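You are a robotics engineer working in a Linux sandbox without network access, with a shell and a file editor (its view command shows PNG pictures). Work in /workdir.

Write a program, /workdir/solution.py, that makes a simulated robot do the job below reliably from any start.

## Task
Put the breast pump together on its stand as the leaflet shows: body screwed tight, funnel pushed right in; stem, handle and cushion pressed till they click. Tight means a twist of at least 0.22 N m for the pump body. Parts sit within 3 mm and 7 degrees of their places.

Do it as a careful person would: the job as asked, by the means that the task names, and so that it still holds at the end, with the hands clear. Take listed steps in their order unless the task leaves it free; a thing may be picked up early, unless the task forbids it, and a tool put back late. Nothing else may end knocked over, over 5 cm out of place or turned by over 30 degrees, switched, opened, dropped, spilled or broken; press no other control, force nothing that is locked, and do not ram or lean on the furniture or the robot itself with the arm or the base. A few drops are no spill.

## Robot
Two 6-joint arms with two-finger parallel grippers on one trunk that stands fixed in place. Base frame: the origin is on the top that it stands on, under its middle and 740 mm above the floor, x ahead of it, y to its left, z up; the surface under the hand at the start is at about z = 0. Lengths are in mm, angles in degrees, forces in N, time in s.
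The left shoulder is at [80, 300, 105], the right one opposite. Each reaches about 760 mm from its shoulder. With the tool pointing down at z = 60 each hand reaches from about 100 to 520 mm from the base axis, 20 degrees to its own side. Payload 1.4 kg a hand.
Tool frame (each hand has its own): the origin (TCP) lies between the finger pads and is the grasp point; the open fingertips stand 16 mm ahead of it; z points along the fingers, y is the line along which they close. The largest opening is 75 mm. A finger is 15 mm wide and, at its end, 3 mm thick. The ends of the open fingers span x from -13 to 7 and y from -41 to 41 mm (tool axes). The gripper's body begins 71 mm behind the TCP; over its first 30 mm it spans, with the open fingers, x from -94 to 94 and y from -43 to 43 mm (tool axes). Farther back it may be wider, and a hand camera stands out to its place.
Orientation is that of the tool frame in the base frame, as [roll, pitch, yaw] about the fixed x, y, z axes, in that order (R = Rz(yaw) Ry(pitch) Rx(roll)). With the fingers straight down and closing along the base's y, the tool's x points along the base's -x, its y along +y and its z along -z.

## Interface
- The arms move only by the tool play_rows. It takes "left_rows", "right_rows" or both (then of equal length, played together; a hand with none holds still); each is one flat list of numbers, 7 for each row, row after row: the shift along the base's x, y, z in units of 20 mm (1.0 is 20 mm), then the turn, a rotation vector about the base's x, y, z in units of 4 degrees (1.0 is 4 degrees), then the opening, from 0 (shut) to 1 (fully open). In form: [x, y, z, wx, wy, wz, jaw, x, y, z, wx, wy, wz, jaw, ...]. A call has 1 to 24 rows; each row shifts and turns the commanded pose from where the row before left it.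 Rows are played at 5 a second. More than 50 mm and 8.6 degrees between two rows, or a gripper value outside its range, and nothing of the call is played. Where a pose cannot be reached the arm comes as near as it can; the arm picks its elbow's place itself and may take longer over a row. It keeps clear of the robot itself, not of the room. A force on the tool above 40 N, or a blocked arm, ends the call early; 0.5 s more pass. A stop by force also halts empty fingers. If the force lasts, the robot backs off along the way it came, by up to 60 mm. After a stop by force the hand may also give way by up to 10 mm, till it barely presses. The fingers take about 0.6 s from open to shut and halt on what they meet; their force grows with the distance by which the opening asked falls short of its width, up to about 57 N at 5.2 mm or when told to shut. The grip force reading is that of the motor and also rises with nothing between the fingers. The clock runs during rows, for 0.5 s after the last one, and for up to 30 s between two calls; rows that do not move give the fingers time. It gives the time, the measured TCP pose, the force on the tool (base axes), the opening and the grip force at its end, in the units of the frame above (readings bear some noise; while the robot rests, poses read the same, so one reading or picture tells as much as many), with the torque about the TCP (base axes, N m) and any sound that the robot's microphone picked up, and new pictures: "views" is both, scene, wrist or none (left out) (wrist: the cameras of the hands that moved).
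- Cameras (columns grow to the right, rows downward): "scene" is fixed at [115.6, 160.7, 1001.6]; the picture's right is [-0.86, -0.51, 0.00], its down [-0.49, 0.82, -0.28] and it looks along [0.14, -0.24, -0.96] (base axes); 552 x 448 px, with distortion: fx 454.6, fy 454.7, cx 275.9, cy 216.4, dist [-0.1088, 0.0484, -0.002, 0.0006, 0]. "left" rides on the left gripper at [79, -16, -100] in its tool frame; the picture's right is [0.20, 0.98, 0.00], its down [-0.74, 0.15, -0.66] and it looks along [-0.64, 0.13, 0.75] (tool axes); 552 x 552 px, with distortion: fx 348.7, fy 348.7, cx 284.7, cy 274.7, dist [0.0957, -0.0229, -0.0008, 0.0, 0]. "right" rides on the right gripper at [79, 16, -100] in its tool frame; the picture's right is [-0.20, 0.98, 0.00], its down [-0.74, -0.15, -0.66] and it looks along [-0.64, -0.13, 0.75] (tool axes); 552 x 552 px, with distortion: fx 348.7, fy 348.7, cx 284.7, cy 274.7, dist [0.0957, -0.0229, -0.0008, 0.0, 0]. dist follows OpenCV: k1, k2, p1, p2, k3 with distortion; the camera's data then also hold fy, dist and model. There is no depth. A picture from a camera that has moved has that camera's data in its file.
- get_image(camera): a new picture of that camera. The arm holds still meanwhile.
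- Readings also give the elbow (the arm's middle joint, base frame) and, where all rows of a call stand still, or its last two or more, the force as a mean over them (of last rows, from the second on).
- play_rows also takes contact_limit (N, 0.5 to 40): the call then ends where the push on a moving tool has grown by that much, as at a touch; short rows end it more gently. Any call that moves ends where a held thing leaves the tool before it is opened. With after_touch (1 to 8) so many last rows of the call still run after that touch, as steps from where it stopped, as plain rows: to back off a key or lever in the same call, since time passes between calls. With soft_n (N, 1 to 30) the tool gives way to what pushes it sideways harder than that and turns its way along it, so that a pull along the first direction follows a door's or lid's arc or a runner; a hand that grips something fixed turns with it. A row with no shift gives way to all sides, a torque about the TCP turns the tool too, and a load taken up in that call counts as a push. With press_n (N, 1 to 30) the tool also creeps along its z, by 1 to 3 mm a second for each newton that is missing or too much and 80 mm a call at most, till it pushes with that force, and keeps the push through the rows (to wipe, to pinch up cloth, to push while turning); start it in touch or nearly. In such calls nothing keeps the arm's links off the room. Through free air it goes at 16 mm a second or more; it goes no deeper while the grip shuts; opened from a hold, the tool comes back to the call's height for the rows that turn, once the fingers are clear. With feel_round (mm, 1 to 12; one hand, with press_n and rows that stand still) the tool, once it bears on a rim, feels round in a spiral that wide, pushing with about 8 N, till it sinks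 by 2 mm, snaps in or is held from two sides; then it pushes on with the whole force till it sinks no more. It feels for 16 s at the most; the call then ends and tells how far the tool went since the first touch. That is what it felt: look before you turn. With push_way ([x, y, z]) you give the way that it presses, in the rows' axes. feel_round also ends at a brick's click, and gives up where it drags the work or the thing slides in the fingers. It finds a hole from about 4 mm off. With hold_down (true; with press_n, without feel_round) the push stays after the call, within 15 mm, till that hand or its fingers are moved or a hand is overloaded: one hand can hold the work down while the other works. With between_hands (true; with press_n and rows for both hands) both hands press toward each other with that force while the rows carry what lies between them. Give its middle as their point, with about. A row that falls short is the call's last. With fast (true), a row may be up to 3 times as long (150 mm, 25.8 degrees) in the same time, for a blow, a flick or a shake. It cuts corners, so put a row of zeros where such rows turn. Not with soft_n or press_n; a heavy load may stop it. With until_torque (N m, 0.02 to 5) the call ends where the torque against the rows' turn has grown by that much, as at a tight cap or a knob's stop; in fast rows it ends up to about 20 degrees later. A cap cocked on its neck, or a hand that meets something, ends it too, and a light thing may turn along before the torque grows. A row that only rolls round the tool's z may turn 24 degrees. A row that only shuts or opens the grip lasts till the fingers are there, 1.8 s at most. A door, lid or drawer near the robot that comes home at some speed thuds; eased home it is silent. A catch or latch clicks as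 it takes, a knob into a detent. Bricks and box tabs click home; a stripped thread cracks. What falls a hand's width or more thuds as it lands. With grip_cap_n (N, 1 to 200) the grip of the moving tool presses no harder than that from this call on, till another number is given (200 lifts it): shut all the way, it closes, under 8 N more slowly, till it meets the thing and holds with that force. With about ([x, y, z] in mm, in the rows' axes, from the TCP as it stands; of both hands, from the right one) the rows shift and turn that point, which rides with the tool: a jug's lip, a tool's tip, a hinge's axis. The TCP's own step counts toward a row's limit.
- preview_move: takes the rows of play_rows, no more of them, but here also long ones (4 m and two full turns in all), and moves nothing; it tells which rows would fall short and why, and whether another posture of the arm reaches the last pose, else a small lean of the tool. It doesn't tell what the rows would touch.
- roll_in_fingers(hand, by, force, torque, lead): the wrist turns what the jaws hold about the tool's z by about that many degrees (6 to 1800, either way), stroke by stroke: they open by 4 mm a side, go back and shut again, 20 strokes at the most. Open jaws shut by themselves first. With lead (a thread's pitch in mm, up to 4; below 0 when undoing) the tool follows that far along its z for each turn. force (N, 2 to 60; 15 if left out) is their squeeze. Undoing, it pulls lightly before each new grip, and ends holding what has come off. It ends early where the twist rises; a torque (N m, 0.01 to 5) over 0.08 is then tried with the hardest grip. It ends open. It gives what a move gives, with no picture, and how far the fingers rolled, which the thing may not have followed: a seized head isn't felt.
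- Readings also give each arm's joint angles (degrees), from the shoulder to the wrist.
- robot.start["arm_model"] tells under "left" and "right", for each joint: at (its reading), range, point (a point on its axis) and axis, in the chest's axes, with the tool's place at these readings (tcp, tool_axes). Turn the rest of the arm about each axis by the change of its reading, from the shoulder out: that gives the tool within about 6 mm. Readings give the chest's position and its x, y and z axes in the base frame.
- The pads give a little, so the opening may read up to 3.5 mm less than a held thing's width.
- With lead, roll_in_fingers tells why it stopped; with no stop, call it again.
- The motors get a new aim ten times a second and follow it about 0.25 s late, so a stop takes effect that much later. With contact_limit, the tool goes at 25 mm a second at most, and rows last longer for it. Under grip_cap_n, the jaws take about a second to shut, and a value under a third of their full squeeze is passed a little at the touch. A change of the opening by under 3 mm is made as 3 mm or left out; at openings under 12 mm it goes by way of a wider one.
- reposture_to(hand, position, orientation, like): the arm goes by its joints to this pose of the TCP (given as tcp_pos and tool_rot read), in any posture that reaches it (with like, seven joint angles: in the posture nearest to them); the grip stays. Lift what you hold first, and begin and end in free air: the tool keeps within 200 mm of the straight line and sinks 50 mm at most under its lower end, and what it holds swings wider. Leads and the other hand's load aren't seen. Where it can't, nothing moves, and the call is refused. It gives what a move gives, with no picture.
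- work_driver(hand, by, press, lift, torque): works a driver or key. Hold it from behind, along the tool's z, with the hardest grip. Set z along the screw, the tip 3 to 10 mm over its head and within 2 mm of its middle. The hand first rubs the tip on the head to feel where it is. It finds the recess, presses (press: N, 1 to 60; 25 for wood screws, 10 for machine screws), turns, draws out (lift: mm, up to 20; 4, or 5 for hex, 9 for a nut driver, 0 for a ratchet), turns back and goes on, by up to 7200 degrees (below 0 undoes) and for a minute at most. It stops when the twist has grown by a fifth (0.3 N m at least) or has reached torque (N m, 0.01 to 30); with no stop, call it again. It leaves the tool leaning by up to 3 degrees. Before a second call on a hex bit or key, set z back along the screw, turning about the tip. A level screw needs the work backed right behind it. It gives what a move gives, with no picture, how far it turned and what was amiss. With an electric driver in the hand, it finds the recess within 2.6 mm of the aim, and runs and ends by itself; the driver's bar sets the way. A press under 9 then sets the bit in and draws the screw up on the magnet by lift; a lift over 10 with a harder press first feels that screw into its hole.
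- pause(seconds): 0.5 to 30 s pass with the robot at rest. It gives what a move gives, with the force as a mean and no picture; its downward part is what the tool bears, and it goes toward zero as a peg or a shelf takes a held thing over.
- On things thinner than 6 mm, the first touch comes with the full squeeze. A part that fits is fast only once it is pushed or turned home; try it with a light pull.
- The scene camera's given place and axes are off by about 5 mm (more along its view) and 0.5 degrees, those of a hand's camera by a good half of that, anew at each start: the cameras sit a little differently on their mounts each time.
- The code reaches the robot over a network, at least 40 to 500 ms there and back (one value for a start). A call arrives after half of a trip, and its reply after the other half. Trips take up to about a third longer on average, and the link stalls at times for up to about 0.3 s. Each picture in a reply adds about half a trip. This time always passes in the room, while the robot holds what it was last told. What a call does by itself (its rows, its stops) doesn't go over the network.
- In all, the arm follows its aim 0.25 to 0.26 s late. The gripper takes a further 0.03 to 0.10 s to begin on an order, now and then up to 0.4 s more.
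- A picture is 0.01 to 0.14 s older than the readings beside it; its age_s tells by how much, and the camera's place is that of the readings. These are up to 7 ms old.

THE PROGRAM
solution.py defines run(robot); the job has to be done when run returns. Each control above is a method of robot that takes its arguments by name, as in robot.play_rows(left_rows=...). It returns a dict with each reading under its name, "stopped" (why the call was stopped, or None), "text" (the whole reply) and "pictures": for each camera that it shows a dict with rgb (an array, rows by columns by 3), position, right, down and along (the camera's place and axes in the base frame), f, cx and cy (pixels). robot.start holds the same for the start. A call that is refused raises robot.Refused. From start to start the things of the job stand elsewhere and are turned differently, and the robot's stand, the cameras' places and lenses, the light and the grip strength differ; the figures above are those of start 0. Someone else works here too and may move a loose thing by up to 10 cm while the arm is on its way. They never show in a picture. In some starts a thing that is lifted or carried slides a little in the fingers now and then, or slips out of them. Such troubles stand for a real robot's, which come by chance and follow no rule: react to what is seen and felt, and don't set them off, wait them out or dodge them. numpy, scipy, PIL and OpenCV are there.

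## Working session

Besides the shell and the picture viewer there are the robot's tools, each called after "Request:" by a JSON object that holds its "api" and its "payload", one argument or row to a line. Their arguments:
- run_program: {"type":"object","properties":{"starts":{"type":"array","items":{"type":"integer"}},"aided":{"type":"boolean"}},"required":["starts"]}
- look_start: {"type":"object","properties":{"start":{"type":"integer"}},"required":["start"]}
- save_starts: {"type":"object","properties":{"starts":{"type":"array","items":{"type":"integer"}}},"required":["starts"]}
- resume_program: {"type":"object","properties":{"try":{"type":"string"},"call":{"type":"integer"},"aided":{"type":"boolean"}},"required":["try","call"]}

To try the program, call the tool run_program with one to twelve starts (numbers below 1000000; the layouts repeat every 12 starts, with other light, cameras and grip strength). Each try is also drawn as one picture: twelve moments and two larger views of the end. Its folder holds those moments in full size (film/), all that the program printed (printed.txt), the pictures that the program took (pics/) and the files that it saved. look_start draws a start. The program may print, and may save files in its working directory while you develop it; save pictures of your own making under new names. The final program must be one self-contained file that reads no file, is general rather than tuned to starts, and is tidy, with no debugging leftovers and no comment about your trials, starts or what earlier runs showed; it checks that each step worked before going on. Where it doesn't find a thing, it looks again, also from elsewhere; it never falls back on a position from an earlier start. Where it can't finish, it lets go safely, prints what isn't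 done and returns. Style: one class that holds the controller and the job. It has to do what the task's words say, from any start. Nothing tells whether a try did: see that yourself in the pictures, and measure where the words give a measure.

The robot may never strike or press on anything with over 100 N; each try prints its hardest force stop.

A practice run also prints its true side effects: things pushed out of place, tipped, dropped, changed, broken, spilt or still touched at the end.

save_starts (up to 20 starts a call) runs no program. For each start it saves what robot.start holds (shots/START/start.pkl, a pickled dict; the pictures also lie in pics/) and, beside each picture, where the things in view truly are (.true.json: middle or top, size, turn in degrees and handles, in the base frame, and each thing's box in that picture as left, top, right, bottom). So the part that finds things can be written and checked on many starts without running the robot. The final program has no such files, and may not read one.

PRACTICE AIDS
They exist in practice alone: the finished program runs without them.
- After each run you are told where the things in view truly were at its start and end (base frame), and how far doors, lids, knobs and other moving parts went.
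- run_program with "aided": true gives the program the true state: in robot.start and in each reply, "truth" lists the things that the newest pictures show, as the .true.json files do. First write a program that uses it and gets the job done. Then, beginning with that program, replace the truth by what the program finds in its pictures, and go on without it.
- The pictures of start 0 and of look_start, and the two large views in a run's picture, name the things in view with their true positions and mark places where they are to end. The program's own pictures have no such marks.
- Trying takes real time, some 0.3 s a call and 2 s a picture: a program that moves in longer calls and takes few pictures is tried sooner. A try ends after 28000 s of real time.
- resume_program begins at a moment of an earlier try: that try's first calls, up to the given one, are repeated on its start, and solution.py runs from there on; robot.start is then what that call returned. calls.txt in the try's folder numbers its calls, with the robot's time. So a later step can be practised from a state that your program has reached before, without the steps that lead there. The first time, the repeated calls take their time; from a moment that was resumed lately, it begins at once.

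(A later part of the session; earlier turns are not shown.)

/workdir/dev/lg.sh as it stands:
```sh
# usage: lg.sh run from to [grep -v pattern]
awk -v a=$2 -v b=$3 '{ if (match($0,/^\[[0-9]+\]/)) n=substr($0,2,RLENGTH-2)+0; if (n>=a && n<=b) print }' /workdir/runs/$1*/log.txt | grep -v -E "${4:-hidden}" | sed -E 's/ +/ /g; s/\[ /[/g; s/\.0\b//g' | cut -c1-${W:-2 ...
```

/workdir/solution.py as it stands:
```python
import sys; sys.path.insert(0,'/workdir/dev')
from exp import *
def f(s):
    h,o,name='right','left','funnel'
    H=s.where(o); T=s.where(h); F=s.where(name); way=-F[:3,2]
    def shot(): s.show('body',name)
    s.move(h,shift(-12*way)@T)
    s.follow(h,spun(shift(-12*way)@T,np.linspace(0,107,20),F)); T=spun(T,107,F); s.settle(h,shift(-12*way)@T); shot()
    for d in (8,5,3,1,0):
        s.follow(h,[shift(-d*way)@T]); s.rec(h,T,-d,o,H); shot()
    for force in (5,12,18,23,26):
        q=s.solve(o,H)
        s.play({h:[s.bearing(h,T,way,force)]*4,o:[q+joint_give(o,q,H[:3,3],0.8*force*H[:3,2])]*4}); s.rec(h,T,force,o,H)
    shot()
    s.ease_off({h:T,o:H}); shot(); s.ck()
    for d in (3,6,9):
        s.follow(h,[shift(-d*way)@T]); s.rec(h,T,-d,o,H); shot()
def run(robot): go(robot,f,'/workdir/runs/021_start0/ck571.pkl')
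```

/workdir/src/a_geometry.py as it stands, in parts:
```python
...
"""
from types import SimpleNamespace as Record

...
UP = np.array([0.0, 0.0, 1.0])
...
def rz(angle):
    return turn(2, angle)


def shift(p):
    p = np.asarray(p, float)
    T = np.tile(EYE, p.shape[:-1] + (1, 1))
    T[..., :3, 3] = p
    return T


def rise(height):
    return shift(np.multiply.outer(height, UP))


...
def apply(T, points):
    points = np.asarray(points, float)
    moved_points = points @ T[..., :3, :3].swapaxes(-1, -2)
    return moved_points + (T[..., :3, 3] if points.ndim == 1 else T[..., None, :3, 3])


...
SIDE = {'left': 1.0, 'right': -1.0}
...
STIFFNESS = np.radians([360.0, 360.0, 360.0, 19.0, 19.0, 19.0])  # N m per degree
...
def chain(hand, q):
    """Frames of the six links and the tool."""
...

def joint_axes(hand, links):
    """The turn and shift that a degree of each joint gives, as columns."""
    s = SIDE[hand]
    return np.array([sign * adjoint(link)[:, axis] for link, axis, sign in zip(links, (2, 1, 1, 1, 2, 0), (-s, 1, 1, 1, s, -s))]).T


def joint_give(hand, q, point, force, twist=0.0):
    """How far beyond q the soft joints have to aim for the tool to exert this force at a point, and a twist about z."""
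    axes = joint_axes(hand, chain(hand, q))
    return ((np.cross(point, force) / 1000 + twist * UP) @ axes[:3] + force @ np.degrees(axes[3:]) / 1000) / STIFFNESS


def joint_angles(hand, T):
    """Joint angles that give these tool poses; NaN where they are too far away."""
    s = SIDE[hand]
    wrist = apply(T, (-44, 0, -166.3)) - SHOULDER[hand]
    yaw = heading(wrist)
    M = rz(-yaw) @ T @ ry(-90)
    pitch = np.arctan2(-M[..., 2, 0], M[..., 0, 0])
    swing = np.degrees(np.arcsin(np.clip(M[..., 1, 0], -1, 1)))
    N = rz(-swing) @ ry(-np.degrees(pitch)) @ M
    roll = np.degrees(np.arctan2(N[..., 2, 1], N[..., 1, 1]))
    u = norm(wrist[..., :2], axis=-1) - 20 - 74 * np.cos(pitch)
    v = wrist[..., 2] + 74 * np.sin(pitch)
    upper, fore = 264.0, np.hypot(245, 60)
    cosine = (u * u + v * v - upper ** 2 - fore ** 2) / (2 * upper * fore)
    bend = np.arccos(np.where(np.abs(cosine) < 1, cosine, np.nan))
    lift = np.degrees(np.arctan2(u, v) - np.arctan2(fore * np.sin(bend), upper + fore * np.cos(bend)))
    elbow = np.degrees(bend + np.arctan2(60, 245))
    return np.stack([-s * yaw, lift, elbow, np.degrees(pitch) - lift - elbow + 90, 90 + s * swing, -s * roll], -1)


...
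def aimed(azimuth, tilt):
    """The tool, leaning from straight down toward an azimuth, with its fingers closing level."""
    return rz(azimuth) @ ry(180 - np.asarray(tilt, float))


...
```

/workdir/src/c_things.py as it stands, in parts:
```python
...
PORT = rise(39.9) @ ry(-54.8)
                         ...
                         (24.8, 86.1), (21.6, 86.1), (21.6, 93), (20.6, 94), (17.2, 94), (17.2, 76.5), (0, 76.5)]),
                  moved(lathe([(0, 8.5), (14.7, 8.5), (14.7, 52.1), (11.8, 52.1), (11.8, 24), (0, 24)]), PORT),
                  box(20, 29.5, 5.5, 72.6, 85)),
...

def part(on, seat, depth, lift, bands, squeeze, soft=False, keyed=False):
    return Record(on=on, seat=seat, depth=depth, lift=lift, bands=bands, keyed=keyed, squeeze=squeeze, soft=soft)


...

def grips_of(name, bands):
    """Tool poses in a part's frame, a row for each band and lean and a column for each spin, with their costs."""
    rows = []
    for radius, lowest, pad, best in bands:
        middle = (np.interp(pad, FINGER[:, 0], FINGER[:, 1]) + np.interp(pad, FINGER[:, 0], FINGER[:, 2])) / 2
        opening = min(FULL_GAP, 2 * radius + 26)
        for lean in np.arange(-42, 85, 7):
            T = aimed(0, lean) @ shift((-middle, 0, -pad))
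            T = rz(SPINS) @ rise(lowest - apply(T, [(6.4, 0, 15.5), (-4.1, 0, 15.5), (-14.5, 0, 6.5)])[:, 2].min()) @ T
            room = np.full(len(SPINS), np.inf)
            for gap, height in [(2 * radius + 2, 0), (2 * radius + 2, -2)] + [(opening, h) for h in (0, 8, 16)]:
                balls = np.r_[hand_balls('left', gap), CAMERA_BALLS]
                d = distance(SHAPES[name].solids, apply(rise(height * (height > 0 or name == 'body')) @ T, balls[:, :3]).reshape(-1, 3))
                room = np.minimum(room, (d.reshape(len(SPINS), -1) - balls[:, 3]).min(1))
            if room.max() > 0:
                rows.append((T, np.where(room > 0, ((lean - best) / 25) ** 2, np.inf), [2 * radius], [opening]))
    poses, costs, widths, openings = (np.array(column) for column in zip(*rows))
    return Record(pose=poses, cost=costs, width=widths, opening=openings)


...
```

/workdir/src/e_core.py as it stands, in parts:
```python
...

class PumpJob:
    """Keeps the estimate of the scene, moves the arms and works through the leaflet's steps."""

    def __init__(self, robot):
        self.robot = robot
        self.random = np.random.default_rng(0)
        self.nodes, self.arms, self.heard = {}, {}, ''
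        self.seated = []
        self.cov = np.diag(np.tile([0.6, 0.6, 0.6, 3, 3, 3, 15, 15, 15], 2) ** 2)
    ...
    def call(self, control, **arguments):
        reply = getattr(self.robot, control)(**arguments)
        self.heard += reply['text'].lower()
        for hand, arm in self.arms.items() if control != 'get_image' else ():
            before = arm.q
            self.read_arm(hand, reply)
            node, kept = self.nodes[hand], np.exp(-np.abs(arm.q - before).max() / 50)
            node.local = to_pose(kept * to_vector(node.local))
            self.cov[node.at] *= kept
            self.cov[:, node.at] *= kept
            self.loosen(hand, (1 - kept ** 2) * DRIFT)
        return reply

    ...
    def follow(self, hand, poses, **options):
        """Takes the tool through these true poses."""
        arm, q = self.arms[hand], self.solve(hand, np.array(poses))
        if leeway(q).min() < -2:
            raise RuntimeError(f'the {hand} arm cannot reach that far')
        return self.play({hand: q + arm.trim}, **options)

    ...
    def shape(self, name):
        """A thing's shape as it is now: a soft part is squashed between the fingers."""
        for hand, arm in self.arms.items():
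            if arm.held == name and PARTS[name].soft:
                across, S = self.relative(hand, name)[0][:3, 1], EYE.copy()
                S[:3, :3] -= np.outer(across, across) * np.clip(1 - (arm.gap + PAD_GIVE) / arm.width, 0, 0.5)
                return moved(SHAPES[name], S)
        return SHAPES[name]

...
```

View /workdir/pics/m.png

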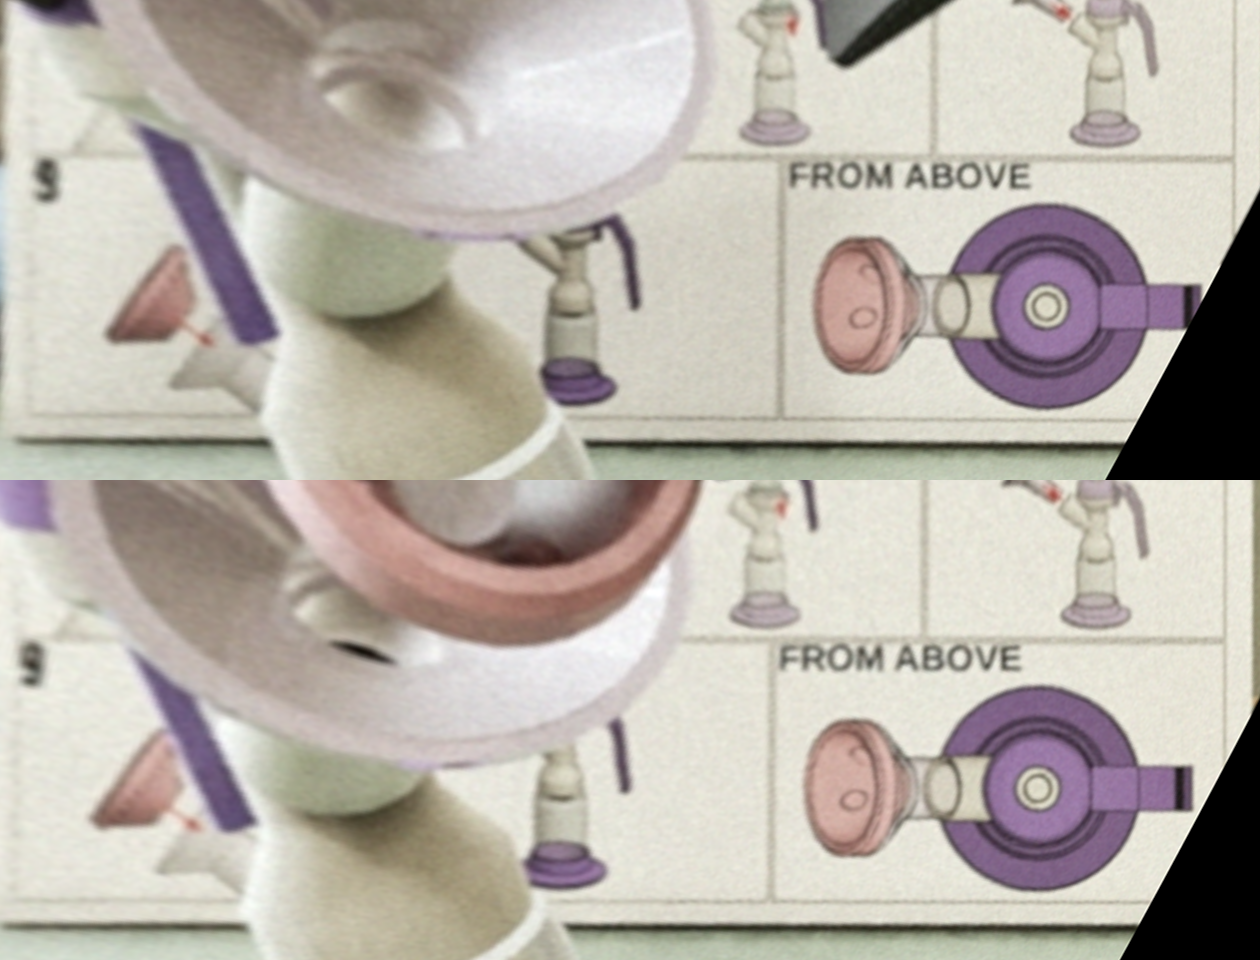

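```bash
cd /workdir; for d in runs/*; do n=$(wc -l < $d/calls.txt 2>/dev/null); echo $d $n $(stat -c %y $d/solution.py | cut -c9-19) $(stat -c %y $d/film.png | cut -c12-19) $(ls $d/pics | wc -l); done; ls -l --time-style=full-iso runs/021_start0/ck* | cut -c40-; nproc; ps aux --sort=-%cpu | head -5 | cut -c1-200
```

```text
runs/002_start10 6
runs/003_start0 10 29 20:45:24 00:00:00 28
runs/004_start1 99 29 20:48:58 00:00:00 56
runs/005_start0 30 29 20:55:02 00:00:00 34
runs/006_start2 108 29 20:58:27 00:00:00 94
runs/006_start8 111 29 20:58:28 00:00:00 94
runs/006_start9 108 29 20:58:26 00:00:00 94
runs/007_start0 1 29 21:14:52 00:00:00 8
runs/008_start0 21 29 21:15:31 00:00:00 22
runs/009_start0 116 29 21:20:56 00:00:00 62
runs/010_start0 230 29 21:26:08 00:00:00 32
runs/011_start0 221 29 21:35:17 00:00:00 26
runs/012_start0 312 29 21:39:09 00:00:00 38
runs/013_start0 308 29 21:46:10 00:00:00 30
runs/014_start0 363 29 21:51:04 00:00:00 50
runs/015_start0 284 29 21:55:09 00:00:00 4
runs/016_start0 339 29 21:56:39 00:00:00 34
runs/017_start0 378 29 21:59:39 00:00:00 2
runs/018_start0 356 29 22:03:55 00:00:00 10
runs/019_start0 369 29 22:08:04 00:00:00 12
runs/020_start0 480 29 22:13:23 00:00:00 72
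runs/021_start0 645 29 22:19:48 00:00:00 86
runs/022_start0 603 29 22:50:47 00:00:00 28
runs/023_start0 616 29 22:57:37 00:00:00 16
runs/024_start0 580 29 23:04:03 00:00:00 8
runs/025_start0 591 29 23:11:36 00:00:00 10
runs/026_start0 602 29 23:16:38 00:00:00 24
-29 22:26:01.426160773 +0000 runs/021_start0/ck506.pkl
-29 22:26:52.164472758 +0000 runs/021_start0/ck524.pkl
-29 22:27:48.204443774 +0000 runs/021_start0/ck553.pkl
-29 22:28:51.263683320 +0000 runs/021_start0/ck571.pkl
-29 22:29:55.098607282 +0000 runs/021_start0/ck587.pkl
-29 22:30:53.549006209 +0000 runs/021_start0/ck617.pkl
-29 22:31:30.925873175 +0000 runs/021_start0/ck629.pkl
-29 22:32:39.077214138 +0000 runs/021_start0/ck645.pkl
2
USER       PID %CPU %MEM    VSZ   RSS TTY      STAT START   TIME COMMAND
agent     4031  4.5  0.0   5880  3168 ?        S    23:21   0:00 bash /dev/fd/3
root         1  0.2  0.3  65440 13356 ?        S<Ll 20:41   0:21 /process_api --firecracker-init --addr 0.0.0.0:2024 --max-ws-buffer-size 32768 --block-local-connections --log-vsock-port 5002 --contro
root      1485  0.1  0.0      0     0 ?        I    21:03   0:15 [kdamond.0]bash: runs/002_start10/calls.txt: No such file or directory
stat: cannot statx 'runs/002_start10/solution.py': No such file or directory
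stat: cannot statx 'runs/002_start10/film.png': No such file or directory
```

```bash
cd /workdir; cp -r src dev/src_old1; python3 - <<'E'
import re
def sub(f,a,b):
    t=open(f).read(); assert t.count(a)==1,(f,a,t.count(a)); open(f,'w').write(t.replace(a,b))
A='src/a_geometry.py'; t=open(A).read()
i=t.index('def joint_axes'); j=t.index('def joint_angles')
t=t[:i]+'''def joint_axes(hand, links):
    """The turn and shift that a degree of each joint gives, as columns."""
    s = SIDE[hand]
    axes = np.stack([sign * links[..., k, :3, axis]
                     for k, (axis, sign) in enumerate(zip((2, 1, 1, 1, 2, 0), (-s, 1, 1, 1, s, -s)))], -2)
    return np.concatenate([axes, np.radians(np.cross(links[..., :6, :3, 3], axes))], -1).swapaxes(-1, -2)


def joint_give(hand, q, force):
    """How far beyond q the soft joints have to aim for the fingertips to exert this force."""
    links = chain(hand, q)
    moment = np.cross(apply(links[..., 6, :, :], 8 * UP), force)
    load = np.concatenate([moment, np.degrees(force) + 0 * moment], -1) / 1000
    return np.einsum('...i,...ij->...j', load, joint_axes(hand, links)) / STIFFNESS


'''+t[j:]
t=t.replace('from types import SimpleNamespace as Record','from copy import copy, deepcopy\nfrom types import SimpleNamespace as Record')
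open(A,'w').write(t)
C='src/c_things.py'
sub(C,'(14.7, 52.1), (11.8, 52.1)','(14.7, 53.2), (11.8, 53.2)')
t=open(C).read(); i=t.index('def part(on'); j=t.index('def grips_of')
t=t[:i]+'''def part(on, seat, depth, lift, bands, squeeze=200, keyed=False, push=0.0, short=0.0):
    return Record(on=on, seat=seat, depth=depth, lift=lift, bands=bands, squeeze=squeeze, keyed=keyed, push=push, short=short)


# For each part, in the leaflet's order: what it goes on, its pose there, how deep it goes in, how far it is lifted at
# first, and the round bands it may be held by (radius, lowest height for the fingers, place on the pads, best lean of
# the tool); then the squeeze that a soft part bears, the push that it may need, and how far short it is first set down.
PARTS = {
    'bottle': part('stand', rise(5), 19, 40, [(25, 45, 3, 30)], squeeze=15),
    'valve': part('bottle', rise(71.9), 24, 20, [(8.1, 27.5, 10, 15)], squeeze=10),
    'body': part('bottle', rise(84), 13, 35, [(24.8, 72, 7, 35)], push=10, short=6),
    'diaphragm': part('body', rise(77.8), 16.5, 20, [(6.4, 20, 10, 25)], squeeze=10),
    'stem': part('diaphragm', rise(18), 12, 25, [(9.5, 3, 9, 25)], push=26, short=1.5),
    'handle': part('body', rise(86.1), 12, 25, [(24.5, 1, 9, 25)], keyed=True, push=26, short=1.5),
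    'funnel': part('body', PORT @ rise(27.8), 26, 20, [(29.8, 60, 8, 0)], push=26, short=1.5),
    'cushion': part('funnel', rise(51), 12, 20, [(29.5, 18, 10, 0)], squeeze=4, short=3),
}
SPINS = np.arange(0, 360, 10)
FORCES = (5, 10, 14, 18, 21, 24, 26, 28)


'''+t[j:]
t+='''# Half-open fingertips inside the cushion's cone, which centres them.
POKE = Record(pose=rz(SPINS) @ rise(22) @ aimed(0, 0) @ shift((-1.15, 0, -15.5)), opening=33.0)
'''
open(C,'w').write(t)
E_='src/e_core.py'
sub(E_,"self.heard += reply['text'].lower()","self.heard += str(reply.get('heard', ''))")
sub(E_,"if arm.held == name and PARTS[name].soft:","if arm.held == name and PARTS[name].squeeze < 200:")
t=open(E_).read().replace('RuntimeError','Trouble').replace('class PumpJob:','''class Trouble(Exception):
    """A step did not go as planned."""


class PumpJob:''')
open(E_,'w').write(t)
E
grep -n "heard" -r runs/02*/log.txt | head -3; python3 - <<'E'
import pickle
c=pickle.load(open('/workdir/runs/021_start0/calls.pkl','rb'))
for x in c:
    if 'heard' in x[2]: print(x[2].keys(), repr(x[2]['heard']))
E
W=150 sh dev/lg.sh 009 20 116 | grep -E "held|z=|TRUE" | cut -c1-170
```

```text
runs/020_start0/log.txt:85:[472]   ! play_rows None ['heard: snap']
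runs/021_start0/log.txt:25:[516]   ! play_rows None ['heard: snap']
dict_keys(['stopped', 'text', 'time', 'left_tcp_pos', 'left_tool_rot', 'left_ft_force', 'left_mean force', 'left_wrist_torque', 'left_finger_gap', 'left_finger_force', 'left_joint angles', 'left_elbow', 'right_tcp_pos', 'right_tool_rot', 'right_ft_force', 'right_mean force', 'right_wrist_torque', 'right_finger_gap', 'right_finger_force', 'right_joint angles', 'right_elbow', "right joints allow a turn about the tool's z of", 'chest position', 'chest axes', 'heard', 'truth', 'pictures']) 'snap'
[21] held rel [-221.2 -38. 54.3] tilt 1.1 lag [-0. 0.1 0.2] [-0.6 0.1 -0.3] F [-0.2 -0.7 -2.3] T [-0.04, -0.03, 0] gap 44.8 55.6
[37] z=22 rel [-0.5 -0.2 22.8] tilt 0.1 lag [0.1 0.3 0.3] [-1.2 0.3 0.8] F [0.6 -0.9 0.2] T [0.04, -0.02, 0.02] gap 44.6 55.2
[38] z=20 rel [-1.1 -1. 19. ] tilt 0.2 lag [0.2 0.4 0.3] [-1.8 0.9 -1. ] F [1. -2.2 1.2] T [0.01, 0.01, -0.02] gap 44.6 55.1
[39] z=18 rel [-0.8 -1.2 17.4] tilt 0.2 lag [0.2 0.4 0.2] [-2. 0.7 -0.6] F [1.6 -1.9 0.5] T [-0.03, 0.03, 0.04] gap 44.6 55.3
[40] z=16 rel [-0.5 -0.4 16. ] tilt 0.1 lag [0.1 0.3 0.2] [-1.4 0.3 0. ] F [-1.4 0.8 0.5] T [0, -0.03, 0.01] gap 44.6 54.6
[41] z=14 rel [0.4 -0.4 14.5] tilt 0 lag [0.1 0.2 0.2] [-1.6 -0.5 0.5] F [0.9 0.4 0.8] T [0.07, 0.02, -0.01] gap 44.6 55
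[42] z=12 rel [-0.5 0.1 12.7] tilt 0 lag [0.1 0.2 0.3] [-0.9 0.3 0.7] F [1.2 -1.4 1.1] T [0.02, 0.01, -0.02] gap 44.6 54.5
[43] z=10 rel [-0.5 0.1 10.5] tilt 0 lag [0.1 0.2 0.3] [-0.9 0.3 0.5] F [1.5 -1.9 0.5] T [0.09, 0.04, 0.03] gap 44.6 54.4
[44] z=8 rel [0. -0.3 9. ] tilt 0.1 lag [0.1 0.3 0.3] [-1.3 -0.2 1. ] F [-0.6 0. 0.6] T [0.03, 0, 0.04] gap 44.6 55
[45] z=6 rel [-0.7 -0. 6.2] tilt 0 lag [0.1 0.2 0.3] [-1. 0.5 0.2] F [0.9 -2. 1. ] T [0.05, 0.03, -0.01] gap 44.6 55.3
[46] z=4 rel [0. -0.2 4.7] tilt 0 lag [0.1 0.2 0.3] [-1.3 -0.1 0.7] F [0.3 0.1 1.1] T [0.01, 0.01, 0] gap 44.6 55
[47] z=2 rel [-0.1 -0.1 1.9] tilt 0.1 lag [0.1 0.3 0.3] [-1.1 -0.1 -0.1] F [-0.7 -0.8 1.3] T [0.03, 0.06, -0.01] gap 44.6 55.4
[48] z=0 rel [0. -0.5 1.5] tilt 0 lag [0.1 0.2 0.3] [-1.6 -0.1 1.5] F [2.5 -2.8 4.5] T [0.12, 0.11, 0.01] gap 44.6 55.1
[49] z=-2 rel [-0.5 -0.1 1.1] tilt 0.1 lag [0. 0.1 0.3] [-1.3 0.4 3.1] F [2.6 -2.6 7.1] T [0.11, 0.13, 0.02] gap 44.6 55.4
[50] z=-4 rel [-0.6 0.1 0.7] tilt 0.2 lag [-0.1 0.1 0.3] [-1.1 0.7 4.7] F [1. -2.3 8.8] T [0.17, 0.18, -0.03] gap 44.6 54.7
[51] z=-6 rel [-0.5 0.2 0.5] tilt 0.4 lag [-0.3 -0. 0.3] [-1.2 0.7 6.5] F [0. 0.2 9.9] T [0.21, 0.25, 0] gap 44.6 55
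[52] z=-8 rel [-0.5 -0. -0.2] tilt 0.5 lag [-0.3 -0.1 0.3] [-1.5 0.8 7.8] F [0.4 -0.9 13.8] T [0.3, 0.27, 0.01] gap 44.6 55.1
[76] held rel [-149. -211. -37.4] tilt 1.1 lag [-0.1 0.1 -0. ] [0. 0.5 -1.8] F [-0.2 -0.4 -1.8] T [0.02, -0.03, 0.02] gap 9.4 57.7
[92] z=25 rel [0.6 0.2 26.4] tilt 0.1 lag [0.1 0.3 0.3] [-0.5 0. 0.2] F [-0.6 0.8 -1. ] T [0, -0.01, 0.02] gap 9.4 56.5
[93] z=23 rel [0. -0.3 22.7] tilt 0.2 lag [0.3 0.4 0.4] [-0.5 0.5 -1.5] F [3.9 -3.9 2.5] T [0.04, 0.03, -0.03] gap 9.4 56.5
[94] z=21 rel [-0.4 -0.3 20.5] tilt 0.1 lag [0.2 0.4 0.4] [-0.4 1. -1.7] F [3.9 -4.1 2.8] T [0.03, 0.02, 0.01] gap 9.4 57.1
[95] z=19 rel [0.4 -0.5 19.2] tilt 0.1 lag [0.2 0.4 0.4] [-1. 0.4 -1. ] F [3.5 -4.3 1.6] T [0.03, 0.02, -0.01] gap 9.4 57.3
[96] z=17 rel [0.4 -0.1 17.4] tilt 0.1 lag [0.2 0.4 0.4] [-0.7 0.2 -0.8] F [3.9 -3.6 0.8] T [0, 0.05, 0.02] gap 9.4 57
[97] z=15 rel [0.6 -0.7 14.9] tilt 0.1 lag [0.2 0.4 0.3] [-1.3 0.3 -1.3] F [5. -4.4 2.7] T [0.03, 0.03, -0.01] gap 9.4 57.1
[98] z=13 rel [0.3 -0.3 13. ] tilt 0.1 lag [0.2 0.4 0.4] [-0.7 0.4 -1.2] F [3.1 -3.7 2. ] T [0.02, 0.03, -0.02] gap 9.4 57.6
[99] z=11 rel [-0.2 -0.5 11.9] tilt 0.1 lag [0.2 0.4 0.4] [-0.6 1. -0.3] F [0.6 1.3 -1.1] T [0.02, 0.03, 0] gap 9.4 56.8
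[100] z=9 rel [-0. -0.2 9.5] tilt 0.1 lag [0.2 0.4 0.4] [-0.4 0.6 -0.7] F [3.2 -4.2 1.1] T [0.02, 0, 0.02] gap 9.4 57.4
[101] z=7 rel [0.4 -0.8 7.5] tilt 0.2 lag [0.1 0.4 0.3] [-1.2 0.7 -0.7] F [-1.8 2.2 -2.6] T [0.02, 0, 0.01] gap 9.4 57.2
[102] z=5 rel [0.5 -0.2 4.5] tilt 0.2 lag [0.1 0.4 0.3] [-0.7 0.3 -1.7] F [3.1 -2.3 1.9] T [0.02, 0.03, 0.06] gap 9.4 56.5
[103] z=3 rel [0.1 -0.2 2.5] tilt 0.2 lag [0.1 0.4 0.3] [-0.5 0.6 -1.7] F [4.3 -4.9 2.3] T [0.03, 0.04, 0.03] gap 9.4 57.1
[104] z=1 rel [-0.3 -0.1 0.8] tilt 0.2 lag [0.1 0.4 0.4] [-0.3 0.9 -1.4] F [4. -3.3 1.9] T [0.01, 0.02, 0.01] gap 9.4 57.2
[105] z=-1 rel [-0.3 0.2 0.1] tilt 0.3 lag [-0. 0.2 0.4] [-0.2 0.8 -0.1] F [3.4 -3.4 2.9] T [0.06, 0.03, 0.03] gap 9.4 56.9
[106] z=-3 rel [-0.9 0.1 -0.7] tilt 0.3 lag [-0. 0.1 0.1] [0. 1.5 1.1] F [3. -3. 3.8] T [0.06, 0, 0.01] gap 9.4 57
[107] z=-5 rel [-0.4 -0. -1.3] tilt 0.5 lag [-0.2 -0.1 0.1] [-0.5 1.2 2.5] F [1.9 -2.6 6.6] T [0.12, 0.05, 0.04] gap 9.4 57.4
[108] z=-7 rel [-0.5 0.2 -2.4] tilt 0.6 lag [-0.3 -0.1 0.1] [-0.2 1.3 3.4] F [2.8 -2.8 7.9] T [0.14, 0.09, 0] gap 9.4 57.2
[109] z=-9 rel [0. 0.3 -2.9] tilt 0.8 lag [-0.4 -0.3 0.1] [-0.5 1. 4.9] F [0.6 -0.3 9.7] T [0.16, 0.1, 0.05] gap 9.4 57.6
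```

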